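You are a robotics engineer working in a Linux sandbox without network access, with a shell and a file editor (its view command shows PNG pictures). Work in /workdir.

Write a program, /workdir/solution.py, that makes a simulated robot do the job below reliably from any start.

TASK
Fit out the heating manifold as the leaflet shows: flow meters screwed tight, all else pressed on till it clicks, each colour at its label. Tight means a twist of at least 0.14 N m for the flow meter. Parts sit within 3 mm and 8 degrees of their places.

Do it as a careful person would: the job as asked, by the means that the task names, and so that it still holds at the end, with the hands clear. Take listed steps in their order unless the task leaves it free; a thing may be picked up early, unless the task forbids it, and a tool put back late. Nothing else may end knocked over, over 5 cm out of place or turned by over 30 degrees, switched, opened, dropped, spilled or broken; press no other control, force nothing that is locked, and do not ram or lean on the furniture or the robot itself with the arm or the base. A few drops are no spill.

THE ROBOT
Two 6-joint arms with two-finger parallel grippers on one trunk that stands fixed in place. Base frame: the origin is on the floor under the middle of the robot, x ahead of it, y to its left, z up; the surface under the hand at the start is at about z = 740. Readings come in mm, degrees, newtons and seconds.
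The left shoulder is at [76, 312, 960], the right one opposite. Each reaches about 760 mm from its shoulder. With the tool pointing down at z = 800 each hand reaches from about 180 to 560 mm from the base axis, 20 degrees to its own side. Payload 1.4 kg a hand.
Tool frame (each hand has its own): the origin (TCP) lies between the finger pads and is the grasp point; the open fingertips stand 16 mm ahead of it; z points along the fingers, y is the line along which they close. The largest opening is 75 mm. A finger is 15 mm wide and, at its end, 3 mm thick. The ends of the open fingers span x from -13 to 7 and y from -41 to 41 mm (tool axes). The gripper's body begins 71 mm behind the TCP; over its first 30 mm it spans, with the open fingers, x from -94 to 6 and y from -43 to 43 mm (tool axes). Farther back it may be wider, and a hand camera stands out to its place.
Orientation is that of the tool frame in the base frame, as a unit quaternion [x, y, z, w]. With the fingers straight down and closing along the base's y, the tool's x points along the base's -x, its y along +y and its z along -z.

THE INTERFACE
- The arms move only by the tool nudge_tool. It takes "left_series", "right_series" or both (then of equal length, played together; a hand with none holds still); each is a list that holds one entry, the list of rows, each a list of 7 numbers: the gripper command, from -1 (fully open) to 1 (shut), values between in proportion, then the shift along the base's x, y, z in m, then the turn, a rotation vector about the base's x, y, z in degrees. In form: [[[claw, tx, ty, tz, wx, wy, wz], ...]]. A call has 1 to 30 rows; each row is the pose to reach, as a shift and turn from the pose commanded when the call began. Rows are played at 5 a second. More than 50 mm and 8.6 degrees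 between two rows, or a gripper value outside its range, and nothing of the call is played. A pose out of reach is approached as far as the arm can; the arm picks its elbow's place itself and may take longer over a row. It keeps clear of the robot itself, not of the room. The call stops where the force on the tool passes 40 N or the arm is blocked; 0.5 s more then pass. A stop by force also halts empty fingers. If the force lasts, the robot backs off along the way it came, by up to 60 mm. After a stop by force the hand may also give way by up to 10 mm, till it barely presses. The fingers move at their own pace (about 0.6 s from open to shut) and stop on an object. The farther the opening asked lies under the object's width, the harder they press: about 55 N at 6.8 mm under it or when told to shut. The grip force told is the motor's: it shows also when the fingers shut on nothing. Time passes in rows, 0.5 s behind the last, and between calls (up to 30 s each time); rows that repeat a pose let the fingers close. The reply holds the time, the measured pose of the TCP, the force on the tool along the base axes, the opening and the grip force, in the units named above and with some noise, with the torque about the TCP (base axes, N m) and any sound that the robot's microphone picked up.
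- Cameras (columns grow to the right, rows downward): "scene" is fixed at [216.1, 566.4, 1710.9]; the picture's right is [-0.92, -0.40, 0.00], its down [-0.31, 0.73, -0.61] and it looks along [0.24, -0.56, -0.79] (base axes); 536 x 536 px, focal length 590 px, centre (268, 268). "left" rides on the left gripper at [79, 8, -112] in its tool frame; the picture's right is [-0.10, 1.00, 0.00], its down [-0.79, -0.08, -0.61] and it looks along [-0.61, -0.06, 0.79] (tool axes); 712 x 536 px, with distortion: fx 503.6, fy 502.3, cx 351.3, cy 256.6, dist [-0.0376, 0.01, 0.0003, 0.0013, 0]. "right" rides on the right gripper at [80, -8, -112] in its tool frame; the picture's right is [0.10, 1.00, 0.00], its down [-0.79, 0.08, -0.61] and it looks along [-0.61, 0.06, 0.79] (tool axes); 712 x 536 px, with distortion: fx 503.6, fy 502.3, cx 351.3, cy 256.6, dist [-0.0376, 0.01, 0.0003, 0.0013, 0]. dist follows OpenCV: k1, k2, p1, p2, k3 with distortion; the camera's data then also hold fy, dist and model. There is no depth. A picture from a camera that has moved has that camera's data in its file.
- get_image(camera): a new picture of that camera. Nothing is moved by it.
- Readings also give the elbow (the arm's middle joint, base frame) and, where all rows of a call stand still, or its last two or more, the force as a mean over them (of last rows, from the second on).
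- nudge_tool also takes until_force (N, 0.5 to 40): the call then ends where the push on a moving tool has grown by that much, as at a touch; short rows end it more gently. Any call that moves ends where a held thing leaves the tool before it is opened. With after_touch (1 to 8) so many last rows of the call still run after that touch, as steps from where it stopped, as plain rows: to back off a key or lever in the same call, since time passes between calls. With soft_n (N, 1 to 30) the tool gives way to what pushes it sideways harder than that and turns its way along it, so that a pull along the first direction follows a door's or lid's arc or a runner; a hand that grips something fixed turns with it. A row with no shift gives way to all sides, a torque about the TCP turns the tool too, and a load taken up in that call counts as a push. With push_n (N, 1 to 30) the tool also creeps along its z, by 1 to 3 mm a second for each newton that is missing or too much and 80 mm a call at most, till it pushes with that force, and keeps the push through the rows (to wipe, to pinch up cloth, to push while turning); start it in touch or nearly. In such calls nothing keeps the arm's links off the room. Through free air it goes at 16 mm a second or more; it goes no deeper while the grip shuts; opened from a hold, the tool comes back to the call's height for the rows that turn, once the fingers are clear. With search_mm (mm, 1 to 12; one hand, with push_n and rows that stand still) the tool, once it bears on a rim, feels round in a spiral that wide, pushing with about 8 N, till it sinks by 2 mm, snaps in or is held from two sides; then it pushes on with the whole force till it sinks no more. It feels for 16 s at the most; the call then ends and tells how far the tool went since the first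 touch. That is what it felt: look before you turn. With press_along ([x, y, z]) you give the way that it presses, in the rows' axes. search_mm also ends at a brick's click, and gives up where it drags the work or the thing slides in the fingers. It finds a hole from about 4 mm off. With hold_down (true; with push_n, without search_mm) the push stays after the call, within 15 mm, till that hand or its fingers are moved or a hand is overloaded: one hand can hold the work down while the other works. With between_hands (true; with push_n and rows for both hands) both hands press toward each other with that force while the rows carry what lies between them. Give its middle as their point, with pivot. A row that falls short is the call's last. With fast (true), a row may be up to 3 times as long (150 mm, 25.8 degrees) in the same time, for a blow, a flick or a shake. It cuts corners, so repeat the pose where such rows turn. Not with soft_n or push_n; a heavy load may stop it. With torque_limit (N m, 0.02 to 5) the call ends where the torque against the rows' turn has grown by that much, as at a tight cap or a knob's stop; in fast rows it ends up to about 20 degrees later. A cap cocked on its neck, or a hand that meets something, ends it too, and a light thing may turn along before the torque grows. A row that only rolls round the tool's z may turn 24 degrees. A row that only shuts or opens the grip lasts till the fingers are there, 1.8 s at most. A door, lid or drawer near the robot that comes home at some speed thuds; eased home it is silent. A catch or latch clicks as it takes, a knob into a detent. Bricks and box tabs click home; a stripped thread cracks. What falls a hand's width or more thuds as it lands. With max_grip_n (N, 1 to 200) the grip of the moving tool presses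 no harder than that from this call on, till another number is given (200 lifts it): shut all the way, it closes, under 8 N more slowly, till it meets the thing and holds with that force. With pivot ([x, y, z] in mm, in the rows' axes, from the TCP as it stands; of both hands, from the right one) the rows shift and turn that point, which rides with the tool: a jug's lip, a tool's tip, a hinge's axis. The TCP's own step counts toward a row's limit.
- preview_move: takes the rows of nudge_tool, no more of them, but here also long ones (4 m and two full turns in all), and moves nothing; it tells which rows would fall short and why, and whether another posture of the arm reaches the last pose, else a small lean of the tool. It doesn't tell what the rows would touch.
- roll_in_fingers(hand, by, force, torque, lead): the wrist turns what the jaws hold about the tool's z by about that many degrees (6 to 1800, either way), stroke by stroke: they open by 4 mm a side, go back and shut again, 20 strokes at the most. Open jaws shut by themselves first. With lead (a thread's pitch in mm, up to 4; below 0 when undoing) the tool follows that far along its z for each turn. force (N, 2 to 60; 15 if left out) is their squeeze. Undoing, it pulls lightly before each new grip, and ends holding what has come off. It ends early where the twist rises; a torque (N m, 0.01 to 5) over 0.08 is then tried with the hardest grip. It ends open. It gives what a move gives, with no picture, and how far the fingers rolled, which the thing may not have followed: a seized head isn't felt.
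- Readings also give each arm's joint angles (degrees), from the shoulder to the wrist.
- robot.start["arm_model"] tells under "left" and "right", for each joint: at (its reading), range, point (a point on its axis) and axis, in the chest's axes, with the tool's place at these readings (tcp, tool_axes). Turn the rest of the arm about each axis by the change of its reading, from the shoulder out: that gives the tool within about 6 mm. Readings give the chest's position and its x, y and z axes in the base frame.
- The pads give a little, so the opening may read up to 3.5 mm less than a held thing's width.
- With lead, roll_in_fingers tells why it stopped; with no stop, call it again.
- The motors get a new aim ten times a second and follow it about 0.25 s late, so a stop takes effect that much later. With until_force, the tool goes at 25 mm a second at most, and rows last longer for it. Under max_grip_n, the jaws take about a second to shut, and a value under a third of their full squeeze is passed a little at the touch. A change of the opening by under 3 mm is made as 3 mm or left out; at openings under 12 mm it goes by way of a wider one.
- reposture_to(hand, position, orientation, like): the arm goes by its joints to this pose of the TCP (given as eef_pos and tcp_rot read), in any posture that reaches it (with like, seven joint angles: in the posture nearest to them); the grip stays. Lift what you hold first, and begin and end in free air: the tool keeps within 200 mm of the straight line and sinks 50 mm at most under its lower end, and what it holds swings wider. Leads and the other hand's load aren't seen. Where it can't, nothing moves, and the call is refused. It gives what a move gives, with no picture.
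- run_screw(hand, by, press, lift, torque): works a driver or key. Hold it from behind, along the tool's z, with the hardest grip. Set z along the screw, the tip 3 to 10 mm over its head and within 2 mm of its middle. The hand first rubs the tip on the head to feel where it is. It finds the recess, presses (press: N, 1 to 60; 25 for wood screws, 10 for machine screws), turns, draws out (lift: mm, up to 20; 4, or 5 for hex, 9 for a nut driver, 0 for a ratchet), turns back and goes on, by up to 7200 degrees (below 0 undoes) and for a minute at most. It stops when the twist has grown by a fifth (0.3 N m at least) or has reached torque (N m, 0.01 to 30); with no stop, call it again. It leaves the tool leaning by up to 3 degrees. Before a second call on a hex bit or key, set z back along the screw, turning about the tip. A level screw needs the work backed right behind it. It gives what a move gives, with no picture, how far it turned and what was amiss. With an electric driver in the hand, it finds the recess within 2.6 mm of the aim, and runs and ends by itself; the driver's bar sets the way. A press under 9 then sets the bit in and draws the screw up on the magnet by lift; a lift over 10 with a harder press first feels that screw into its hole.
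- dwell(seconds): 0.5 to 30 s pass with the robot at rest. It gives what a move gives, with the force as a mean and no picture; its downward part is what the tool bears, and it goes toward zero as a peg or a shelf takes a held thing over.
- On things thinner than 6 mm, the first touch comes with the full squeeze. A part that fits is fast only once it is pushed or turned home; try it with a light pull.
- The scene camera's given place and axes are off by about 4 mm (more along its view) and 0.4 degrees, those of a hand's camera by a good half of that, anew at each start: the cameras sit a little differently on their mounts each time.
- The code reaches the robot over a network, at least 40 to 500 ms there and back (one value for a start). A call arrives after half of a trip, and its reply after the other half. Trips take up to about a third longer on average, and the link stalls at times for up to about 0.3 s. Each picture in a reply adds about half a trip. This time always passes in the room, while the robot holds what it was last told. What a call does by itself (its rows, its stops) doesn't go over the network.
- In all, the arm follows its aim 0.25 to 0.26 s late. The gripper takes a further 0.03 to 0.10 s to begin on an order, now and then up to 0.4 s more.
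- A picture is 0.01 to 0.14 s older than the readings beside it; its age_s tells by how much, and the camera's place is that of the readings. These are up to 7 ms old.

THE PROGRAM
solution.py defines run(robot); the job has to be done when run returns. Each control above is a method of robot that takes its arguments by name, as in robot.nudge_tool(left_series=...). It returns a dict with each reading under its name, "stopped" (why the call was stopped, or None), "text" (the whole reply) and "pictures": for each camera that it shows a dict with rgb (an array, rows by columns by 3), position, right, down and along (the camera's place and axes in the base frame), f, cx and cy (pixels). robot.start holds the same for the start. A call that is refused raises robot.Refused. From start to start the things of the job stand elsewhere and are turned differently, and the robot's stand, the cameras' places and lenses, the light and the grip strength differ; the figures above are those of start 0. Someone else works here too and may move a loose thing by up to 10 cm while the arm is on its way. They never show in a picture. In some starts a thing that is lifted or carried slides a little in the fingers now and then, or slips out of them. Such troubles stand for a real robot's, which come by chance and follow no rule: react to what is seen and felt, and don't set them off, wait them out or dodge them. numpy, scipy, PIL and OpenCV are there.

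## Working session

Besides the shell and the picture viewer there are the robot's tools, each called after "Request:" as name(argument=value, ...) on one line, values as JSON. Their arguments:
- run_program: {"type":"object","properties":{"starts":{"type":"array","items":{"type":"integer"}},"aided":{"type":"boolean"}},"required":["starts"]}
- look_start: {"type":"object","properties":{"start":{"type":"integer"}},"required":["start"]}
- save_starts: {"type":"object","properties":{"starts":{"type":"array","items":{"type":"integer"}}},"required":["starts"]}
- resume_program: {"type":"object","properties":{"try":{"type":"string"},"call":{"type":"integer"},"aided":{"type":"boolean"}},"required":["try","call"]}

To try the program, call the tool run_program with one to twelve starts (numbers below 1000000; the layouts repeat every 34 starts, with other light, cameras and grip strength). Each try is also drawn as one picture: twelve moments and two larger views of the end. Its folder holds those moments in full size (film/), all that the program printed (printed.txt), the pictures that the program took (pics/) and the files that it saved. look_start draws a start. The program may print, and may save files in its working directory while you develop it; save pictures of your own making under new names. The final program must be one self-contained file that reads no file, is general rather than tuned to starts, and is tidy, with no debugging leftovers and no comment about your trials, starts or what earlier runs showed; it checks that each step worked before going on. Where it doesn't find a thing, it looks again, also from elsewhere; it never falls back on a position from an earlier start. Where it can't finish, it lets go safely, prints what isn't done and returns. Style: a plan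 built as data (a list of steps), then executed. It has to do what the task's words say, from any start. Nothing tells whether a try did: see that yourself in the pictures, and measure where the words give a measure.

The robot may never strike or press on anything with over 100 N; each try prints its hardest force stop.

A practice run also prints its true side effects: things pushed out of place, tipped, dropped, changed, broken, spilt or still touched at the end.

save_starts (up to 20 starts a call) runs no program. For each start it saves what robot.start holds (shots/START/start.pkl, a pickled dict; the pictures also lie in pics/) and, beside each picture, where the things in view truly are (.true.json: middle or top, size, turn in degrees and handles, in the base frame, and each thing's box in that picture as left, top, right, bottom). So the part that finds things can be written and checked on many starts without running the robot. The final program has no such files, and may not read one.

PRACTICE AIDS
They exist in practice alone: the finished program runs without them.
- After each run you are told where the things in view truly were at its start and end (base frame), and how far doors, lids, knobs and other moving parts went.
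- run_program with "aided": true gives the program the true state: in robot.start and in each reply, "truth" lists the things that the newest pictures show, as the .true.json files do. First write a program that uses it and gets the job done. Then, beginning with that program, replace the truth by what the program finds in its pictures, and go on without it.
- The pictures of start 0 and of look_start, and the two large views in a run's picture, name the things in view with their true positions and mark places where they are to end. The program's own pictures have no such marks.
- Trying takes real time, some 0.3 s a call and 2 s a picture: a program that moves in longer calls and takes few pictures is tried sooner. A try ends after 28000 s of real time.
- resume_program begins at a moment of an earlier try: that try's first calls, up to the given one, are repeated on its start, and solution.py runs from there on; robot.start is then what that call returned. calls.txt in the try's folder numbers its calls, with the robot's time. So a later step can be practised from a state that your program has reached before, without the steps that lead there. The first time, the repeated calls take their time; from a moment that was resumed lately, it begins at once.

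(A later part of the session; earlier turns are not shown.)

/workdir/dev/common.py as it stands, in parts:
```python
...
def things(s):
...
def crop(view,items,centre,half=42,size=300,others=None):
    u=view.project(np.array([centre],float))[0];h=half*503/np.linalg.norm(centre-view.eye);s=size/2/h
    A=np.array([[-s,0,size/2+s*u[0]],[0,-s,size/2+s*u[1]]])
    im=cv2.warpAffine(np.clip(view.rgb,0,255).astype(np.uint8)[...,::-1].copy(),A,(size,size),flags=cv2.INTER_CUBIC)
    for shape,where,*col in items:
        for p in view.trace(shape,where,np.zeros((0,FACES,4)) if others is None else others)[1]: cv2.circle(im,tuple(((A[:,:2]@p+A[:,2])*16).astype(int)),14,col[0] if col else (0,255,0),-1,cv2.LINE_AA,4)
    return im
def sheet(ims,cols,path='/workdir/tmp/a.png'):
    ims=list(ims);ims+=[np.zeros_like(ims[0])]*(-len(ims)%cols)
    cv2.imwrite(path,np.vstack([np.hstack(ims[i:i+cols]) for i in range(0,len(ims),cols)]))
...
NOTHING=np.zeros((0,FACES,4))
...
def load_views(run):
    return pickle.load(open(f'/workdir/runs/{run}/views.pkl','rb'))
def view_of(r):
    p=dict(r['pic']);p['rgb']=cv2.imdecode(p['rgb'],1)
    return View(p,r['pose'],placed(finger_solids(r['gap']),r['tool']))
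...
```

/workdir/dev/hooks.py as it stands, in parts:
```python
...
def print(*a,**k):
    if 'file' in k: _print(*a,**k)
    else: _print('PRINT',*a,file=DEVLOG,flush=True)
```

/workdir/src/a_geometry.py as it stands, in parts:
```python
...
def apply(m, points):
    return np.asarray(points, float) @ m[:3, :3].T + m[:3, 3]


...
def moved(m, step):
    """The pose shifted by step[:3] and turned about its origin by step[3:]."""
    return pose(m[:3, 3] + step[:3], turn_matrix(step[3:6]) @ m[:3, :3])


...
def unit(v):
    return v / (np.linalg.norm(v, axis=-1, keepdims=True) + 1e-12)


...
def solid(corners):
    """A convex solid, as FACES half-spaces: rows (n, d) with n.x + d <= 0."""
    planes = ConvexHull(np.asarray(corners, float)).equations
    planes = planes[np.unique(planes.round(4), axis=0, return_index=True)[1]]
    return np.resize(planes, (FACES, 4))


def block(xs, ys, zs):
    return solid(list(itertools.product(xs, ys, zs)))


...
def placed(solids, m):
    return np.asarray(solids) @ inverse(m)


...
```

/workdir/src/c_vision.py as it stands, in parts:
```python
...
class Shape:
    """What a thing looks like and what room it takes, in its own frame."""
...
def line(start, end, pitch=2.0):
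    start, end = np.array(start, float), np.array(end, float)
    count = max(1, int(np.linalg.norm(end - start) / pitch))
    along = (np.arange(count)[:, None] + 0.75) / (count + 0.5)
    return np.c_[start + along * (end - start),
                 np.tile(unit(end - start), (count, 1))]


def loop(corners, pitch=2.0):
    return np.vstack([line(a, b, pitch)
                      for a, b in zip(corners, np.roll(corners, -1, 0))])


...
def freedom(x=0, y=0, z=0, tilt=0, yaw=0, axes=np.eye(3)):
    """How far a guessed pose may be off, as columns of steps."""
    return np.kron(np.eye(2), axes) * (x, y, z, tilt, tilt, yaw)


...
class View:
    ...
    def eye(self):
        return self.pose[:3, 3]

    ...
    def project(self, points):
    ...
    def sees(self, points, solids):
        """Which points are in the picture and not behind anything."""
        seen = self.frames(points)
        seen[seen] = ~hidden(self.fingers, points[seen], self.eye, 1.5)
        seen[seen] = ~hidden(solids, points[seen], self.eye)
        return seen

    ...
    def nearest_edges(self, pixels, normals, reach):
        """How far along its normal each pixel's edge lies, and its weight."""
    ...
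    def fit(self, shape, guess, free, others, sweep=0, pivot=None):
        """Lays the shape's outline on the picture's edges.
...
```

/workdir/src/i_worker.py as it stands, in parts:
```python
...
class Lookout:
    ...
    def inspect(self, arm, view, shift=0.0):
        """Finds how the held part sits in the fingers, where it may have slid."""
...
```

```bash
cd /workdir; cat dev/log.sh; for s in 2 3; do echo == $s; grep -v '^\[[0-9]*\] view' runs/021_start$s/dev.txt | cut -c1-260 | sed 's/ T \[.*grip [0-9.]*//' ; done
```

```text
#!/bin/bash
# compact view of a dev log: log.sh run from to
awk -F'[][]' -v a=$2 -v b=$3 '$2>=a && $2<=b' /workdir/runs/$1/dev.txt | grep -v "\] turn \|DEV $\|\] strip" | sed 's/ F \[.*gap/ gap/; s/ t [0-9.]*//; s/  */ /g' | cut -c1-${4:-150}
== 2
[48] CARRY press on the red wing handle at the flow bar [ -48.1 -319.6  740.7] r g14/11 lean 42 81>90 w -21.5 [-50.0 202.5 806.2]
[50] pick 23 red wing handle [-1.5  1.7  0.7  0.0  0.0 -0.3] 0.93 
[52] pick 24 red wing handle [0.0 0.2 0.2 0.0 0.0 0.0] 1.0 
[54] at [ 2.0 -0.1 -0.1 -0.1 -0.2  0.1] F [0.3 0.0 0.1] t 122.2
[55] shut [ 2.2 -0.3  0.0 -0.1 -0.3  0.2] F [-0.6 -0.3  1.3] t 123.8
[57] held 25 [ 0.4  0.5 -0.2  0.8  0.5 -0.1] 0.41 93 tilt 0.94 
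[60] held 26 [ 1.5 -0.0  0.3 -1.0 -0.3  0.7] 0.61 97 tilt 0.92 
[62] held 27 [-0.0  0.1  0.3 -0.8  0.0  0.2] 0.54 97 tilt 1.43 
[65] over [1.6 1.0 7.1 0.6 0.6] F [ 2.4  1.4 -1.1] t 153.1
[66] landed [ -0.3   0.2 -10.4  -0.1   1.4] F [-1.5 -1.1  1.9] t 155.6
[67] DEV view 28 seen(ahead,left,up) [-0.2  0.5  2.2] believed [0.3 0.2 2.5] tilt 1.4 yaw -0 sup 0.60 True [[485.0, 125.0, 820.0], -91.0, 1, [807.0, 832.0]]
[68]    >> heard: snap
[68] pushed 25 [ 0.3 -0.5  0.8  0.5  0.7] F [-1.2 -2.4 -0.7] t 160.5 None
[69] DEV view 29 seen(ahead,left,up) [-0.5  0.1  0.7] believed [-0.1  0.0  0.8] tilt 0.9 yaw -0 sup 0.61 True [[485.0, 125.0, 818.0], -91.0, 0, [806.0, 830.0]]
[73] DEV view 30 seen(ahead,left,up) [0.3 0.0 1.1] believed [0.0 0.0 0.0] tilt 2.1 yaw -0 sup 0.65 False [[485.0, 125.0, 818.0], -91.0, 0, [806.0, 830.0]]
[73] DONE press on the red wing handle at the flow bar
[73] CARRY press on the blue wing handle at the return bar [  67.2 -390.4  740.2] r g55/17 lean 26 -36>-30 w -18.0 [-150.0   20.0  740.0]
[76] pick 31 blue wing handle [-0.4 -0.1  0.6  0.0  0.0  0.3] 0.83 
[78] pick 32 blue wing handle [-0.5  0.1  0.5  0.0  0.0 -0.1] 0.92 
[83] at [-1.3  0.4  0.5  0.3 -0.2 -0.1] F [-2.4  0.5 -0.4] t 200.2
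[84] shut [-1.4  0.5  0.5  0.3 -0.2 -0.1] F [-1.0  0.6  1.6] t 202.4
[86] held 33 [ 0.7 -0.7  0.8  0.1  1.2 -0.3] 0.5 125 tilt 0.89 
[89] held 34 [-0.6 -0.0 -0.2  0.2 -0.2 -0.1] 0.59 125 tilt 1.17 
[91] down [-1.4 -1.3  2.5 -0.3  0.1] F [-2.5 -1.1  7.7] t 219.7
[95] DEV view 35 seen(ahead,left,up) [1.0 0.5 2.0] believed [0.1 0.0 0.1] tilt 0.4 yaw -31 sup 0.65 True [[386.0, -59.0, 752.0], -121.0, 0, [740.0, 764.0]]
[95] CARRY press on the blue wing handle at the return bar [-151.4   18.7  740.0] l g55/17 lean 34 -30>0 w -17.9 [ 50.0 202.5 841.7]
[98] pick 36 blue wing handle [2.0 0.2 1.9 0.0 0.0 0.2] 0.85 
[100] pick 37 blue wing handle [-1.7 -1.5 -0.0  0.0  0.0 -0.2] 0.99 
[103] at [-1.6  0.5 -0.5 -0.1  0.2 -0.1] F [-1.2  2.2  1.0] t 250.9
[104] shut [-1.8  0.6 -0.5 -0.0  0.2  0.1] F [-1.7  1.6  0.6] t 253.1
[106] held 38 [ 0.2 -0.9  0.2 -0.6 -1.1  0.6] 0.56 124 tilt 1.26 
[108] held 39 [ 1.2 -0.1  0.3  0.3 -0.9  0.3] 0.6 125 tilt 0.23 
[110] held 40 [ 0.3  0.0  0.0 -0.0 -0.1 -0.2] 0.57 125 tilt 0.37 
[113] over [-0.2  0.0  1.3 -0.3  0.4] F [0.8 0.9 1.8] t 278.5
[114] landed [-0.6 -0.2  1.7 -0.2  0.4] F [-2.3  0.3  5.3] t 280.9
[115] DEV view 41 seen(ahead,left,up) [-0.6  0.0 14.4] believed [-0.9 -0.0 14.6] tilt 0.6 yaw -0 sup 0.57 True [[587.0, 125.0, 866.0], -92.0, 2, [854.0, 879.0]]
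[117] held 42 [ 0.1 -0.1  0.2 -0.0 -0.3  0.0] 0.59 125 tilt 0.41 
[117] over [ 1.2 -0.5  7.0 -0.4  0.1] F [-0.5  0.4 -1.6] t 283.6
[118] landed [ 2.2  0.4  1.9 -0.1  0.7] F [-4.4  2.0  2.9] t 286.7
[119] DEV view 43 seen(ahead,left,up) [ 1.6  0.3 14.3] believed [ 1.8  0.6 14.1] tilt 1.1 yaw 0 sup 0.57 True [[590.0, 125.0, 866.0], -91.0, 1, [854.0, 879.0]]
[121] held 44 [ 0.1  0.1  0.2 -0.1 -0.4 -0.0] 0.57 125 tilt 0.5 
[126] over [ 3.9 -1.0  9.0 -0.4 -0.6] F [ 3.0 -0.9 -0.7] t 312.5
[127] landed [ 2.3 -1.0  1.9 -0.0  0.1] F [-2.9  0.7  5.1] t 314.9
[128] DEV view 45 seen(ahead,left,up) [ 2.0 -0.7 14.4] believed [ 2.1 -0.9 14.5] tilt 0.4 yaw -0 sup 0.56 True [[590.0, 124.0, 866.0], -92.0, 2, [854.0, 879.0]]
[130] held 46 [ 0.6 -0.4  0.2  0.2 -0.5  0.1] 0.57 125 tilt 0.5 
[132] over [-0.4  0.0  6.9 -0.8  0.2] F [1.7 0.1 0.0] t 327.1
[133] landed [-1.0  0.5  1.5 -0.4  0.8] F [-3.5  1.9  4.0] t 329.5
[134] DEV view 47 seen(ahead,left,up) [-1.3 -0.1 14.4] believed [-1.4  0.4 14.3] tilt 1.0 yaw 0 sup 0.53 True [[587.0, 125.0, 866.0], -91.0, 1, [854.0, 879.0]]
[135] FAILED press on the blue wing handle at the return bar the part does not go home
[137] held 48 [-0.3  0.3  0.3 -0.1 -0.2 -0.4] 0.51 125 tilt 0.04 
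[139] down [ 1.0  1.6  2.0  0.0 -0.0] F [-4.0  3.0 12.6] t 343.5
[143] DEV view 49 seen(ahead,left,up) [ 0.5 -0.0  2.5] believed [-0.8  0.3  1.6] tilt 1.2 yaw -31 sup 0.57 True [[387.0, 93.0, 752.0], -121.0, 0, [740.0, 764.0]]
[144] real time 259.86 cpu 15.61
== 3
[48] CARRY press on the red wing handle at the flow bar [ -33.5 -402.1  739.6] r g14/11 lean 10 -79>0 w -6.9 [-150.0   70.0  740.0]
[50] pick 23 red wing handle [-0.7 -0.3  1.4  0.0  0.0 -0.3] 1.09 
[52] pick 24 red wing handle [0.0 0.6 0.6 0.0 0.0 0.7] 1.25 
[56] at [ 0.4  0.1 -0.9  0.4 -0.4 -0.2] F [-0.4  0.6  0.5] t 110.2
[57] shut [ 0.5  0.2 -0.8  0.5 -0.4 -0.2] F [-0.6  0.7  2.0] t 111.5
[59] held 25 [ 0.1 -0.1  0.3  0.4  1.2  0.5] 0.76 108 tilt 1.17 
[62] held 26 [-1.4 -0.8 -1.4  0.6 -1.2 -0.4] 0.72 102 tilt 1.4 
[64] down [-0.7 -0.2  1.5 -0.2  0.0] F [-1.3 -0.6  6.8] t 125.5
[68] DEV view 27 seen(ahead,left,up) [ 1.3 -1.8  2.0] believed [ 0.2 -0.4 -0.2] tilt 0.3 yaw 90 sup 0.81 True [[386.0, -9.0, 752.0], 0.0, 0, [740.0, 764.0]]
[68] CARRY press on the red wing handle at the flow bar [-150.7   69.8  740.0] l g14/11 lean 10 0>-90 w -6.9 [-50.0 202.5 806.2]
[71] pick 28 red wing handle [ 2.3 -1.8  1.4  0.0  0.0 -0.4] 1.15 
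[73] pick 29 red wing handle [ 0.4 -0.3  0.3  0.0  0.0  0.1] 1.32 
[76] at [-1.5  1.5 -1.3  0.3  0.2 -0.1] F [ 0.2 -0.3  0.5] t 149.7
[77] shut [-1.6  1.5 -1.2  0.3  0.1 -0.1] F [-1.0 -0.0  1.9] t 150.9
[79] held 30 [ 0.2 -1.1 -0.5 -0.2 -0.7 -0.0] 0.71 111 tilt 1.37 
[81] held 31 [ 0.6  0.9 -1.6  0.3  0.3 -0.4] 0.65 112 tilt 0.09 
[83] held 32 [-0.8 -0.2 -1.5  0.0  0.2  0.1] 0.71 112 tilt 0.75 
[83] over [ 1.8 -0.2  7.3 -0.6 -0.4] F [ 0.3 -0.1  0.5] t 161.9
[84] landed [-1.2  0.7 -1.5 -0.2  0.8] F [-2.9  1.2  5.1] t 164.3
[85] DEV view 33 seen(ahead,left,up) [-0.9 -0.8 11.8] believed [-0.7 -1.0 11.7] tilt 0.4 yaw 1 sup 0.68 True [[484.0, 127.0, 830.0], -89.0, 1, [818.0, 842.0]]
[87] held 34 [-0.2  0.5 -0.2  0.0  0.1 -0.1] 0.68 112 tilt 0.54 
[90] over [ 4.4 -1.6 14.1 -0.5 -0.9] F [ 0.9 -0.8 -0.5] t 178.6
[91] landed [-0.1  0.4 -1.3  0.3  1.0] F [-3.8  2.4  4.1] t 180.7
[92] DEV view 35 seen(ahead,left,up) [-0.6  0.2 11.7] believed [-0.6 -0.0 11.3] tilt 0.7 yaw 0 sup 0.69 True [[485.0, 127.0, 830.0], -90.0, 1, [818.0, 842.0]]
[94] held 36 [ 0.1 -0.3 -0.2 -0.0 -0.0  0.1] 0.7 113 tilt 0.5 
[96] over [ 3.0 -0.7  7.7 -0.2 -0.8] F [ 1.4 -1.4  0.1] t 190.9
[97] landed [-0.1  0.9 -1.7  0.4  0.5] F [-4.3  1.0  4.3] t 193.0
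[98] DEV view 37 seen(ahead,left,up) [-1.2  0.5 11.7] believed [-1.4 -0.0 11.1] tilt 0.3 yaw 1 sup 0.69 True [[485.0, 127.0, 830.0], -89.0, 0, [818.0, 842.0]]
[100] held 38 [-0.3  0.3 -0.3  0.0  0.3  0.2] 0.68 112 tilt 0.38 
[103] over [ 1.2 -2.0 12.5 -0.6 -0.3] F [ 0.1 -0.5 -0.6] t 207.6
[104] landed [-3.2 -0.6 -1.5  0.2  1.5] F [-2.2  1.5  4.2] t 209.6
[105] DEV view 39 seen(ahead,left,up) [-1.3 -1.8 11.8] believed [-0.6 -2.3 10.9] tilt 1.1 yaw -0 sup 0.66 True [[483.0, 127.0, 830.0], -90.0, 1, [818.0, 842.0]]
[106] FAILED press on the red wing handle at the flow bar the part does not go home
[108] held 40 [ 0.5 -0.9  1.0 -0.0 -0.0 -0.3] 0.73 113 tilt 0.74 
[110] down [-1.0  1.2  0.7 -0.2  0.5] F [-0.5  0.6  7.4] t 221.4
[114] DEV view 41 seen(ahead,left,up) [-0.8  0.5  1.1] believed [0.0 0.0 0.0] tilt 0.7 yaw 58 sup 0.80 False [[383.0, 95.0, 752.0], -32.0, 0, [740.0, 764.0]]
[114] CARRY press on the blue wing handle at the return bar [  79.5 -388.3  739.1] r g14/11 lean 30 -73>-210 w -20.2 [-225.0   70.0  740.0]
[117] pick 42 blue wing handle [ 0.9  0.1  0.7  0.0  0.0 -0.1] 0.91 
[119] pick 43 blue wing handle [ 0.1 -0.1  0.5  0.0  0.0  0.9] 0.98 
[123] at [ 0.8 -0.3 -0.2 -0.0 -0.7 -0.2] F [-1.7  0.6  0.3] t 260.7
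[124] shut [ 0.5 -0.1 -0.2 -0.0 -0.6 -0.2] F [-0.3  0.4  0.6] t 261.9
[126] held 44 [-0.2 -0.3  0.6  0.5  0.6  0.9] 0.62 100 tilt 1.0 
[130] held 45 [-0.0  1.2  0.0 -0.5 -2.2 -0.3] 0.6 99 tilt 3.03 
[132] down [ 0.5  1.4  3.3 -0.1  0.1] F [-1.6 -1.7  4.7] t 282.8
[136] DEV view 46 seen(ahead,left,up) [1.7 1.2 3.6] believed [0.0 0.0 0.0] tilt 1.1 yaw -120 sup 0.75 False [[310.0, -5.0, 752.0], 150.0, 0, [740.0, 764.0]]
[136] CARRY press on the blue wing handle at the return bar [-224.5   71.4  740.0] l g55/17 lean 34 -120>0 w -20.0 [ 50.0 202.5 841.7]
[141] pick 47 blue wing handle [-0.7  0.4  2.7  0.0  0.0  0.4] 0.91 
[143] pick 48 blue wing handle [0.2 0.6 0.2 0.0 0.0 0.2] 1.01 
[145] at [ 0.5 -1.6  0.4 -0.1 -0.5 -0.2] F [ 0.8 -0.2  1.1] t 313.6
[146] shut [ 1.1 -2.0  1.3 -0.2 -0.6 -0.2] F [0.0 1.0 3.5] t 314.8
[148] held 49 [ 2.7 -0.5  0.4 -0.3 -3.1  0.8] 0.53 121 tilt 3.16 
[150] held 50 [ 0.3 -0.5  0.1  0.1 -0.3  0.1] 0.53 124 tilt 1.12 
[152] held 51 [-0.3 -0.2 -0.2 -0.1  0.1 -0.0] 0.55 124 tilt 0.16 
[155] over [ 0.4 -0.4  3.7  0.1 -0.2] F [-1.7 -0.6  0.9] t 337.9
[156] landed [ 0.4 -0.2  1.9  0.2 -0.1] F [-3.1  0.9  4.9] t 340.0
[157] DEV view 52 seen(ahead,left,up) [-0.1 -0.3 14.8] believed [ 0.3 -0.3 14.8] tilt 0.2 yaw 0 sup 0.52 True [[588.0, 124.0, 866.0], -91.0, 4, [854.0, 879.0]]
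[159] held 53 [-0.9  0.2 -0.4  0.1  0.3  0.2] 0.54 124 tilt 0.64 
[162] over [ 2.1 -1.7 11.6 -0.4 -0.7] F [ 0.3 -0.2 -1.5] t 354.4
[163] landed [ 1.3 -1.8  1.4  0.0  0.3] F [-6.1  1.8  4.3] t 356.4
[164] DEV view 54 seen(ahead,left,up) [ 0.1 -0.9 14.8] believed [ 1.4 -1.1 14.5] tilt 0.9 yaw 0 sup 0.55 True [[589.0, 124.0, 866.0], -91.0, 3, [854.0, 879.0]]
[166] held 55 [ 0.9 -0.3  0.2 -0.0 -0.7 -0.3] 0.54 124 tilt 0.94 
[168] over [ 2.7 -0.2  9.8 -0.1 -0.2] F [ 1.3 -1.1 -0.9] t 366.6
[169] landed [1.0 0.0 1.7 0.2 0.6] F [-3.3  1.1  5.2] t 368.6
[170] DEV view 56 seen(ahead,left,up) [ 0.5  0.0 14.6] believed [ 0.9  0.1 14.6] tilt 1.4 yaw -1 sup 0.56 True [[589.0, 125.0, 866.0], -92.0, 3, [854.0, 879.0]]
[172] held 57 [-0.5  0.1  0.1 -0.1 -0.1  0.3] 0.52 124 tilt 0.16 
[173] over [ 0.0 -0.1  7.8 -0.3  0.1] F [ 2.3 -0.6 -0.4] t 374.9
[174] landed [-1.4  0.2  1.2 -0.1  0.8] F [-4.4  2.0  5.0] t 376.9
[175] DEV view 58 seen(ahead,left,up) [-2.5  0.9 14.6] believed [-1.4  1.1 14.2] tilt 1.5 yaw 0 sup 0.54 True [[586.0, 126.0, 866.0], -91.0, 2, [854.0, 879.0]]
[176] FAILED press on the blue wing handle at the return bar the part does not go home
[178] held 59 [ 0.5  0.3  0.4  0.0  1.4 -1.0] 0.41 124 tilt 1.35 
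[180] down [ 2.2 -0.4  2.8 -0.0  0.1] F [-4.7  3.8  7.2] t 387.5
[184] DEV view 60 seen(ahead,left,up) [ 1.4 -0.1  3.0] believed [-0.4 -0.0  0.8] tilt 0.7 yaw -43 sup 0.55 True [[390.0, -10.0, 752.0], -133.0, 0, [740.0, 764.0]]
[185] real time 312.33 cpu 23.34
```

```bash
cd /workdir; grep -l search_mm dev/*.py; grep -h -n search_mm dev/*.py | cut -c1-220; grep -l -i "search\|spiral" runs/*/printed.txt runs/*/calls.txt runs/*/dev.txt 2>/dev/null | head; cat dev/zoom.py dev/show.py dev/common.py
```

```text
# python dev/zoom.py run:idx,idx ... [-n] [-h half] [-z size]: crops round the tool point
from common import *
ims=[];plain='-n' in sys.argv
opt=lambda k,d: float(sys.argv[sys.argv.index(k)+1]) if k in sys.argv else d
half=opt('-h',45);size=int(opt('-z',300))
for a in sys.argv[1:]:
    if ':' not in a: continue
    run,idx=a.split(':');V=load_views(run)
    for i in map(int,idx.split(',')):
        r=V[i];v=view_of(r);items=[(KINDS[k].shape,p,(255,0,255)) for k,p in r['fits']]
        c=apply(r['fits'][0][1],(0,0,KINDS[r['fits'][0][0]].height*.35)) if r['fits'] else apply(r['tool'],(0,0,opt('-a',25)))
        if r.get('manifold') is not None: items.append((Scene().manifold,r['manifold'],(0,255,0)))
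        ims.append(label(crop(v,[] if plain else items,c,half,size,np.vstack([placed(s.solids,p) for s,p,_ in items]) if items else None),f'{run[-7:]} {i}'))
sheet(ims,min(len(ims),1500//size))
# python dev/show.py run:idx,idx ... [-s scale] [-n]
from common import *
ims=[];scale=.6;plain='-n' in sys.argv
if '-s' in sys.argv: scale=float(sys.argv[sys.argv.index('-s')+1])
for a in sys.argv[1:]:
    if ':' not in a: continue
    run,idx=a.split(':');V=load_views(run)
    for i in map(int,idx.split(',')):
        r=V[i];v=view_of(r);items=[(KINDS[k].shape,p) for k,c,p,s in r['parts'] if s!='held']
        if r['held']: items.append((KINDS[r['held'][0]].shape,r['tool']@r['held'][1],(255,255,0)))
        items+=[(KINDS[k].shape,p,(255,0,255)) for k,p in r['fits']]
        ims.append(label(draw(v,[] if plain else items,scale),f'{run[-7:]} {i}'))
sheet(ims,max(1,int(1500/712/scale)))
import sys,os,json,glob,pickle
sys.path.insert(0,'/workdir')
for f in sorted(glob.glob('/workdir/src/*.py')): exec(compile(open(f).read(),f,'exec'))
np.set_printoptions(precision=2,suppress=True,linewidth=190,floatmode='fixed')
def things(s):
    T={}
    for f in glob.glob(f'/workdir/shots/{s}/pics/*.true.json'):
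        for t in json.load(open(f))['things']: T[(t['name'],*t['centre'])]=t
    T=list(T.values())
    M=sorted([t for t in T if t['name']=='flow meter'],key=lambda t:t['centre'][0])
    if len(M)==4:
        T=[t for t in T if t['name']!='air vent']
        for m in M[2:]: T.append(dict(name='air vent',centre=list(np.array(m['centre'])+spin(2,m['yaw'])@[-61,0,-2]),yaw=m['yaw'],foot_top_z=[747,804]))
    return T
def draw(view,items,scale=1,others=None):
    im=np.clip(view.rgb,0,255).astype(np.uint8)[...,::-1].copy()
    if scale!=1: im=cv2.resize(im,None,fx=scale,fy=scale,interpolation=cv2.INTER_CUBIC)
    for shape,where,*col in items:
        for u in view.trace(shape,where,np.zeros((0,FACES,4)) if others is None else others)[1]: cv2.circle(im,tuple((((u+.5)*scale-.5)*16).astype(int)),10 if scale==1 else 18,col[0] if col else (0,255,0),-1,cv2.LINE_AA,4)
    return im
def crop(view,items,centre,half=42,size=300,others=None):
    u=view.project(np.array([centre],float))[0];h=half*503/np.linalg.norm(centre-view.eye);s=size/2/h
    A=np.array([[-s,0,size/2+s*u[0]],[0,-s,size/2+s*u[1]]])
    im=cv2.warpAffine(np.clip(view.rgb,0,255).astype(np.uint8)[...,::-1].copy(),A,(size,size),flags=cv2.INTER_CUBIC)
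    for shape,where,*col in items:
        for p in view.trace(shape,where,np.zeros((0,FACES,4)) if others is None else others)[1]: cv2.circle(im,tuple(((A[:,:2]@p+A[:,2])*16).astype(int)),14,col[0] if col else (0,255,0),-1,cv2.LINE_AA,4)
    return im
def sheet(ims,cols,path='/workdir/tmp/a.png'):
    ims=list(ims);ims+=[np.zeros_like(ims[0])]*(-len(ims)%cols)
    cv2.imwrite(path,np.vstack([np.hstack(ims[i:i+cols]) for i in range(0,len(ims),cols)]))
def true_views(s):
    L=pickle.load(open(f'/workdir/runs/005_start{s}/log.pkl','rb'));B=pickle.load(open(f'/workdir/tmp/true_005_start{s}.pkl','rb'))
    for i,l in enumerate(L):
        if B['good'][i]<90: continue
        side=l['side'];p=l['pic'];C=pose(B['C'][i],B['R'][i]);mount=inverse(Chain(side).tool(np.delete(l['r'][side+'_joint angles'],2)))@pose(p['position'],np.c_[p['right'],p['down'],p['along']])
        yield i,l,C,placed(finger_solids(75),C@inverse(mount))
NOTHING=np.zeros((0,FACES,4))
KIND={'flow meter':METER,'lock collar':COLLAR,'valve head':HEAD,'pipe thermometer':GAUGE,'wing handle':HANDLE,'air vent':VENT}
M0S={0:pose((534.6,-77.3,0)),1:pose((533.8,-79,0)),3:pose((535,-77,0))}
def calibrated_views(s):
    """views of dataset s in the world of my own calibration; also the world->base transform guess"""
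    f=f'/workdir/tmp/calviews{s}.pkl';D=list(true_views(s))
    if not os.path.exists(f):
        sc=Scene();out={}
        for side,order in(('left',[28,26,25,18,10,30,24,35,4,23,16]),('right',[56,57,55,64,67,80,81,53,79,58,62])):
            cal=Calibration(Chain(side));c=cal.chain;R={}
            for i,l,C,F in D:
                if l['side']!=side: continue
                p=l['pic'];q=np.delete(l['r'][side+'_joint angles'],2);R[i]=(q,cal.terms(q,q-l['cmd']),inverse(c.tool(q))@pose(p['position'],np.c_[p['right'],p['down'],p['along']])),p
            for i in order:
                if i not in R: continue
                rd,p=R[i];cam=cal.camera(*rd)[0];v=View(p,cam,placed(finger_solids(75),cam@inverse(rd[2])));fit=sc.find_manifold(v,cal.doubt(*rd))
                if fit is None: print('lost',s,i);continue
                cal.learn(*rd,inverse(fit.pose)@cam,fit.information);sc.read_labels(v,fit.pose)
            for i,(rd,p) in R.items(): out[i]=(cal.camera(*rd)[0],rd[2])
        print(sc.rooms,[{k:round(float(x),1) for k,x in v.items()} for v in sc.votes]);pickle.dump(out,open(f,'wb'))
    out=pickle.load(open(f,'rb'))
    for i,l,C,F in D: yield i,View(l['pic'],out[i][0],placed(finger_solids(75),out[i][0]@inverse(out[i][1])))
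KINDS={k.name:k for k in Scene.KINDS}
def load_views(run):
    return pickle.load(open(f'/workdir/runs/{run}/views.pkl','rb'))
def view_of(r):
    p=dict(r['pic']);p['rgb']=cv2.imdecode(p['rgb'],1)
    return View(p,r['pose'],placed(finger_solids(r['gap']),r['tool']))
def label(im,t):
    cv2.putText(im,str(t),(4,16),0,.5,(0,0,0),3);cv2.putText(im,str(t),(4,16),0,.5,(255,255,255),1);return im
```

```bash
cd /workdir/dev; python zoom.py 021_start2:28,41,43 021_start3:33,35,52 -h 40 -z 480
```

```text
(no output)
```

View /workdir/tmp/a.png

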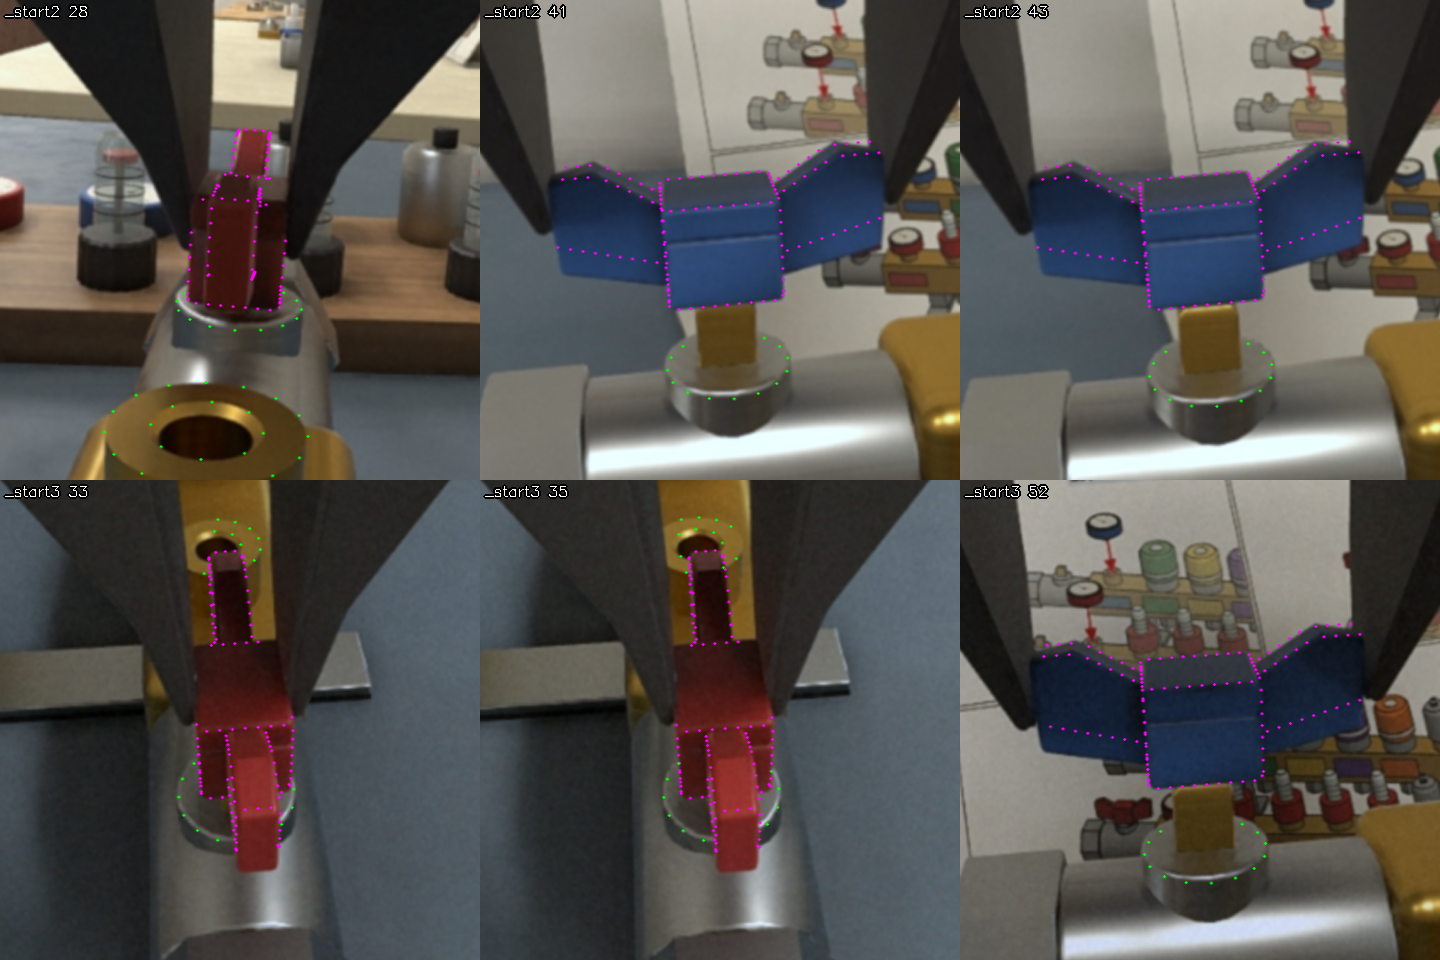

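```bash
cd /workdir/dev; python - <<'E'
from common import *
seen=set()
for t in things(0):
    if t['name'] not in seen: seen.add(t['name']);print({k:v for k,v in t.items() if k!='box'})
E
grep -h "shut" ../runs/021_start*/dev.txt | sed 's/.*gap/gap/'; cat fitparts.py | cut -c1-220; python zoom.py 021_start2:29,30,35,37,49 021_start3:27,29,41,46,60 -h 36 -z 300 -n
```

```text
{'name': 'flow meter', 'centre': [422.0, 259.0, 777.0], 'size': [26.0, 25.0, 60.0], 'yaw': -80.0, 'tilt': 0, 'foot_top_z': [747.0, 807.0]}
{'name': 'lock collar', 'centre': [400.0, -180.0, 750.0], 'size': [34.0, 34.0, 21.0], 'yaw': -90.0, 'tilt': 0, 'foot_top_z': [740.0, 761.0]}
{'name': 'valve head', 'centre': [583.0, -385.0, 766.0], 'size': [42.0, 41.0, 52.0], 'yaw': -91.0, 'tilt': 0, 'foot_top_z': [740.0, 792.0]}
{'name': 'pipe thermometer', 'centre': [412.0, 319.0, 759.0], 'size': [40.0, 39.0, 25.0], 'yaw': -80.0, 'tilt': 0, 'foot_top_z': [747.0, 772.0]}
{'name': 'wing handle', 'centre': [464.0, -430.0, 752.0], 'size': [56.0, 15.0, 24.0], 'yaw': -82.0, 'tilt': 0, 'foot_top_z': [740.0, 764.0]}
{'name': 'air vent', 'centre': [np.float64(533.4074611623172), np.float64(340.0732729337447), np.float64(775.0)], 'yaw': -80.0, 'foot_top_z': [747, 804]}
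gap 14.0 grip 55.8 t 123.8
gap 54.6 grip 55.8 t 202.4
gap 54.5 grip 56.3 t 253.1
gap 14.2 grip 58.6 t 111.5
gap 14.0 grip 58.1 t 150.9
gap 14.0 grip 57.7 t 261.9
gap 54.5 grip 57.8 t 314.8
exec(open('/workdir/dev/common.py').read())
NONE=np.zeros((0,FACES,4))
def turned(cones,circles): return Shape(np.vstack([circle(*c) for c in circles]),cones,np.array([frustum(*c) for c in cones]),[])
def meter(rn=12.3,z0=12,z1=26,rt=8,zt=58,a=32.5,b=38,c=43.5,rr=8.1):
    return turned([(rn,z0,rn,z1),(rt,z1,rt,zt)],[(rn,z0),(rt,z1)])
def collar(r=17,h=21,ri=8.8,z0=0): return turned([(r,z0,r,h)],[(r,z0),(r,h),(ri,h)])
def head(rn=18.5,zn=12,r=20,rb=20.7,b0=15,b1=20,zc=48,rc=17,h=52,rd=8,z0=0):
    return turned([(rn,z0,rn,zn),(r,zn,r,b0),(rb,b0,rb,b1),(r,b1,r,zc),(r,zc,rc,h)],[(rn,z0),(r,zn),(rb,b0),(r,b1),(r,zc),(rc,h),(rd,h)])
def thermo(r=20,z0=12,h=24,rd=17.5,zd=24.5): return turned([(r,z0,r,h)],[(r,z0),(r,h),(rd,zd)])
def vent(r=16,z0=12,z1=46,rc=13,z2=50,rk=4.7,h=57): return turned([(r,z0,r,z1),(r,z1,rc,z2),(rk,z2,rk,h)],[(r,z0),(r,z1),(rc,z2),(rk,z2),(rk,h)])
def handle(w=10,d=7.5,h=19,t=2.5,e=28,zi=6,zo=11,ht=24,k=18,zk=18,z0=0):
    E=[loop([(-d,-w,z),(d,-w,z),(d,w,z),(-d,w,z)]) for z in(z0,h)]+[line((x,y,z0),(x,y,h)) for x in(-d,d) for y in(-w,w)];S=[block((-d,d),(-w,w),(z0,h))]
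    for s in(1,-1):
        P=[(w,zi),(e,zo),(e,ht),(k,ht),(w,zk)];S.append(solid([(x,s*y,z) for x in(-t,t) for y,z in P]))
        for x in(-t,t): E+=[line((x,s*a[0],a[1]),(x,s*b[0],b[1])) for a,b in zip(P,P[1:])]
        E.append(line((-t,s*e,ht),(t,s*e,ht)))
    return Shape(np.vstack(E),[],np.array(S),[])
MODELS={'flow meter':meter,'lock collar':collar,'valve head':head,'pipe thermometer':thermo,'air vent':vent,'wing handle':handle}
if __name__=='__main__':
  import inspect
  data={k:[] for k in MODELS}
  for s in(0,1,3):
    T=things(s);W=[upright((*t['centre'][:2],t['foot_top_z'][0]),t['yaw']+90) for t in T];S=[placed(MODELS[t['name']]().solids,w) for t,w in zip(T,W)]
    for i,l,C,F in true_views(s):
        v=None
        for k,(t,w) in enumerate(zip(T,W)):
            d=w[:3,3]-C[:3,3]
            if np.linalg.norm(d)>(470 if 'thermo' in t['name'] or 'handle' in t['name'] else 390): continue
            if v is None: v=View(l['pic'],C,F)
            if not v.sees(apply(w,ring(18,20,6))).all(): continue
            data[t['name']].append(((s,k),v,w,np.vstack(S[:k]+S[k+1:])))
        if v is not None: v.hsv=v.slopes=None
  ims=[]
  for name,fn in MODELS.items():
    D=data[name];N=list(inspect.signature(fn).parameters);p0=np.array(fn.__defaults__,float);p=p0.copy();inst=sorted({d[0] for d in D});X=np.zeros((len(inst),4))
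    W=lambda d,X:moved(d[2],np.r_[X[inst.index(d[0])][:3],0,0,X[inst.index(d[0])][3]])
    for R in(4,3,3,2,2,1.5,1.5):
        sh=fn(*p);A=[];B=[];Wt=[]
        for d in D:
            v=d[1];w=W(d,X);eye=apply(inverse(w),v.eye);rows=sh.outline(eye);P=apply(w,rows[:,:3]);ok=v.sees(P,np.vstack([placed(sh.solids,w),d[3]]))
            if ok.sum()<10: continue
            P=P[ok];uv=v.project(P);n=unit(v.project(P+.1*rows[ok,3:]@w[:3,:3].T)-uv)[:,::-1]*[1,-1];off,wt=v.nearest_edges(uv,n,R);J=np.zeros((len(P),len(p)+X.size))
            for j in range(len(p)):
                for e in(1e-5,-1e-5):
                    q=p.copy();q[j]+=e;key=(name,R,tuple(q));cache=globals().setdefault('CACHE',{})
                    if key not in cache: cache[key]=fn(*q)
                    r2=cache[key].outline(eye)
                    if len(r2)==len(rows): J[:,j]=((v.project(apply(w,r2[ok,:3]))-uv)*n).sum(1)/e;break
            for j in range(4):
                X2=X.copy();X2[inst.index(d[0]),j]+=1e-3;J[:,len(p)+4*inst.index(d[0])+j]=((v.project(apply(W(d,X2),rows[ok,:3]))-uv)*n).sum(1)/1e-3
            A.append(J);B.append(off);Wt.append(wt)
        A=np.vstack(A);B=np.concatenate(B);Wt=np.concatenate(Wt);pr=np.r_[np.full(len(p),1.),np.tile([1,1,30,.3],len(inst))];x=np.zeros(A.shape[1])
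        for it in range(5):
            t=Wt/(1+((B-A@x)/(R/2.5))**2)**2/4;x=np.linalg.solve(A.T*t@A+np.diag(pr),A.T*t@B-pr*np.r_[p-p0,X.ravel()])
        p=p+x[:len(p)];X=X+x[len(p):].reshape(-1,4)
    print(name,len(D),{k:round(float(x),1) for k,x in zip(N,p)},'res',np.median(abs(B-A@x)[Wt>.5]).round(2),'xyz',X.std(0))
    D.sort(key=lambda d:np.linalg.norm(d[2][:3,3]-d[1].eye));ims+=[crop(d[1],[(fn(*p),W(d,X))],W(d,X)[:3,3]+[0,0,12 if 'hand' in name or 'coll' in name else 30],size=260,half=36,others=d[3]) for d in (D[:10:2] if len(D)>
  sheet(ims,5)
```

View /workdir/tmp/a.png

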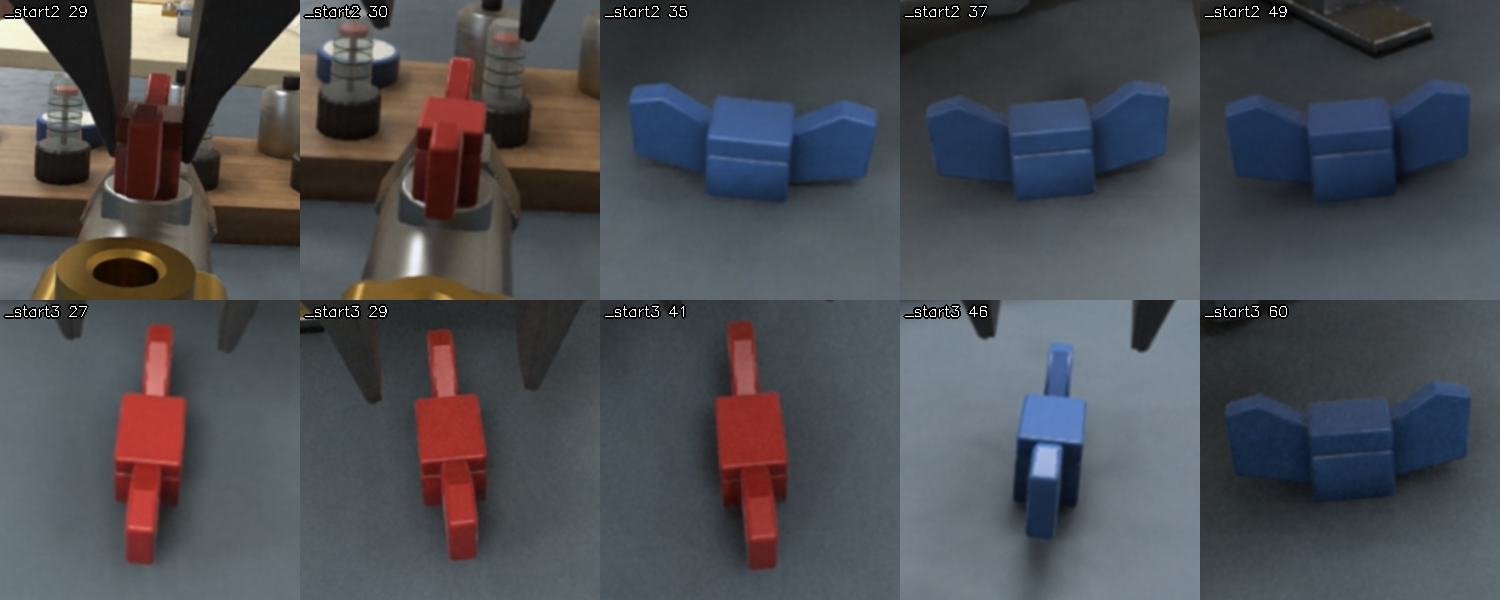

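```bash
cd /workdir/dev; cat > fithandle.py <<'E'
from common import *
import inspect
def handle(w=9.4,h=18,g=12,t=3,zi=3,zo=6,zt=22,k=21,hk=24,zk=17,d=7.5,e=28,z0=0):
    E=[loop([(-d,-w,z),(d,-w,z),(d,w,z),(-d,w,z)]) for z in(z0,h)]+[line((x,y,z0),(x,y,h)) for x in(-d,d) for y in(-w,w)];S=[block((-d,d),(-w,w),(z0,h))]
    for s in(1,-1):
        P=[(w,zi),(e,zo),(e,zt),(k,hk),(w,zk)];S.append(solid([(x,s*y,z) for x in(-t,t) for y,z in P]))
        for x in(-t,t): E+=[line((x,s*a[0],a[1]),(x,s*b[0],b[1])) for a,b in zip(P,P[1:])]
        E+=[line((-t,s*y,z),(t,s*y,z)) for y,z in P[1:4]]
    return Shape(np.vstack(E),[],np.array(S),[])
D=[]
for run in ['020_start0','020_start1','020_start2','020_start3','021_start2','021_start3']:
    for i,r in enumerate(load_views(run)):
        F=[p for k,p in r['fits'] if k=='wing handle']
        if F: D.append((f'{run}:{i}',view_of(r),F[0],bool(r['held'])))
print(len(D));D=D[::2]
N=list(inspect.signature(handle).parameters);p0=np.array(handle.__defaults__,float);p=p0.copy();W=[d[2] for d in D]
for R in(4,3,3,2,2,1.5,1.5):
    sh=handle(*p);dsh=[]
    for j in range(len(p)):
        q=p.copy();q[j]+=1e-5;dsh.append(handle(*q))
    H=np.diag([1.]*10+[30,1e4,1e4]);g=-H@(p-p0);res=[]
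    for n,d in enumerate(D):
        v=d[1];W[n]=w=v.fit(sh,W[n],freedom(3,3,3,2*d[3],3),NOTHING,0).pose
        rows=sh.edges;P=apply(w,rows[:,:3]);ok=v.sees(P,placed(sh.solids,w));P=P[ok];uv=v.project(P);nn=unit(v.project(P+.1*rows[ok,3:]@w[:3,:3].T)-uv)[:,::-1]*[1,-1];off,wt=v.nearest_edges(uv,nn,R)
        J=np.array([((v.project(apply(w,s.edges[ok,:3]))-uv)*nn).sum(1)/1e-5 if len(s.edges)==len(rows) else 0*off for s in dsh]).T
        K=np.array([((v.project(apply(moved(w,1e-3*e),rows[ok,:3]))-uv)*nn).sum(1)/1e-3 for e in np.eye(6)]).T
        t=wt/(1+(off/(R/2.5))**2)**2;KK=np.linalg.inv(K.T*t@K+np.diag([.01,.01,.01]+[.25 if d[3] else 10]*2+[.1]));JK=J.T*t@K
        H+=J.T*t@J-JK@KK@JK.T;g+=J.T*t@off-JK@KK@(K.T*t@off);res+=list(abs(off[wt>.5]))
    p=p+np.linalg.solve(H,g);print({k:round(float(x),2) for k,x in zip(N,p)},np.median(res).round(2))
for d,w in zip(D,W): print(d[0],d[3],round((w[:3,3]-d[2][:3,3])@unit(w[:3,3]-d[1].eye),1),round(w[2,3],1),end=' | ')
sheet([crop(d[1],[(handle(*p),w)],apply(w,(0,0,12)),36,300) for d,w in list(zip(D,W))[::len(D)//10][:10]],5)
E
python fithandle.py
```

```text
139
{'w': 9.4, 'h': 17.69, 'g': 12.0, 't': 2.98, 'zi': 2.49, 'zo': 6.0, 'zt': 21.76, 'k': 20.84, 'hk': 23.76, 'zk': 16.74, 'd': 7.47, 'e': 28.0, 'z0': 0.0} 0.39
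{'w': 9.42, 'h': 17.68, 'g': 12.0, 't': 2.97, 'zi': 2.32, 'zo': 6.2, 'zt': 21.75, 'k': 20.75, 'hk': 23.77, 'zk': 16.76, 'd': 7.47, 'e': 28.0, 'z0': 0.0} 0.32
{'w': 9.44, 'h': 17.68, 'g': 12.0, 't': 2.97, 'zi': 2.27, 'zo': 6.28, 'zt': 21.76, 'k': 20.72, 'hk': 23.78, 'zk': 16.77, 'd': 7.47, 'e': 28.0, 'z0': 0.0} 0.3
{'w': 9.45, 'h': 17.69, 'g': 12.0, 't': 2.97, 'zi': 2.25, 'zo': 6.29, 'zt': 21.77, 'k': 20.69, 'hk': 23.78, 'zk': 16.78, 'd': 7.48, 'e': 28.0, 'z0': 0.0} 0.29
{'w': 9.46, 'h': 17.69, 'g': 12.0, 't': 2.97, 'zi': 2.25, 'zo': 6.3, 'zt': 21.78, 'k': 20.67, 'hk': 23.79, 'zk': 16.78, 'd': 7.48, 'e': 28.0, 'z0': 0.0} 0.28
{'w': 9.47, 'h': 17.7, 'g': 12.0, 't': 2.97, 'zi': 2.24, 'zo': 6.3, 'zt': 21.78, 'k': 20.66, 'hk': 23.8, 'zk': 16.79, 'd': 7.49, 'e': 28.0, 'z0': 0.0} 0.27
{'w': 9.48, 'h': 17.71, 'g': 12.0, 't': 2.97, 'zi': 2.25, 'zo': 6.29, 'zt': 21.8, 'k': 20.64, 'hk': 23.81, 'zk': 16.8, 'd': 7.49, 'e': 28.0, 'z0': 0.0} 0.27
020_start0:119 False 2.6 738.4 | 020_start0:121 True 3.2 772.9 | 020_start0:123 False 7.0 737.1 | 020_start0:125 True 5.3 775.5 | 020_start0:127 True 5.3 851.7 | 020_start0:129 False 2.9 738.9 | 020_start0:131 True 4.2 755.0 | 020_start0:133 False 4.9 738.6 | 020_start0:135 True 3.4 836.9 | 020_start2:115 False 4.5 738.8 | 020_start2:117 True -0.1 782.6 | 020_start2:119 False 4.0 737.5 | 020_start2:121 True 6.2 772.8 | 020_start2:123 False 5.8 739.0 | 020_start2:125 True 4.2 773.1 | 020_start2:127 True 5.7 854.5 | 020_start2:129 True 5.4 852.9 | 020_start2:131 True 6.3 855.3 | 020_start2:133 True 6.3 855.7 | 020_start2:135 True 4.2 757.0 | 020_start2:137 False 5.8 739.3 | 020_start2:139 True 5.9 887.4 | 020_start2:141 True 5.8 855.0 | 020_start2:143 True 6.0 854.7 | 020_start2:145 True 6.3 856.7 | 020_start2:147 True 6.7 857.0 | 020_start2:149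 False 5.4 739.3 | 020_start2:151 True 6.1 776.2 | 020_start2:153 True 5.8 852.7 | 020_start2:155 True 5.8 857.4 | 020_start2:157 True 6.3 855.4 | 020_start2:159 True 6.3 857.7 | 020_start2:161 True 5.5 755.8 | 020_start2:163 False 3.7 738.8 | 020_start2:165 True 5.8 754.1 | 020_start2:167 False 4.4 738.5 | 020_start2:169 True 1.6 839.6 | 021_start2:23 False 3.7 739.3 | 021_start2:25 True -1.9 774.8 | 021_start2:27 True 1.4 822.1 | 021_start2:29 True 5.3 805.5 | 021_start2:31 False 6.3 736.3 | 021_start2:33 True 5.1 773.8 | 021_start2:35 False 6.2 737.5 | 021_start2:37 False 5.6 738.8 | 021_start2:39 True 5.5 889.4 | 021_start2:41 True 5.7 853.6 | 021_start2:43 True 5.4 853.9 | 021_start2:45 True 5.4 853.7 | 021_start2:47 True 5.8 853.6 | 021_start2:49 False 5.7 737.6 | 021_start3:24 False 2.8 739.0 | 021_start3:26 True 5.9 753.0 | 021_start3:28 False 4.8 737.2 | 021_start3:30 True 4.9 769.6 | 021_start3:32 True 4.2 823.6 | 021_start3:34 True 3.4 828.8 | 021_start3:36 True 2.9 826.5 | 021_start3:38 True 2.6 826.2 | 021_start3:40 True 3.3 757.9 | 021_start3:42 False 1.1 738.8 | 021_start3:44 True 5.2 773.8 | 021_start3:46 False 6.9 739.4 | 021_start3:48 False 5.1 739.9 | 021_start3:50 True 5.9 880.2 | 021_start3:52 True 5.9 853.9 | 021_start3:54 True 6.1 853.6 | 021_start3:56 True 5.8 853.7 | 021_start3:58 True 5.9 853.5 | 021_start3:60 False 7.1 738.2 | 
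```

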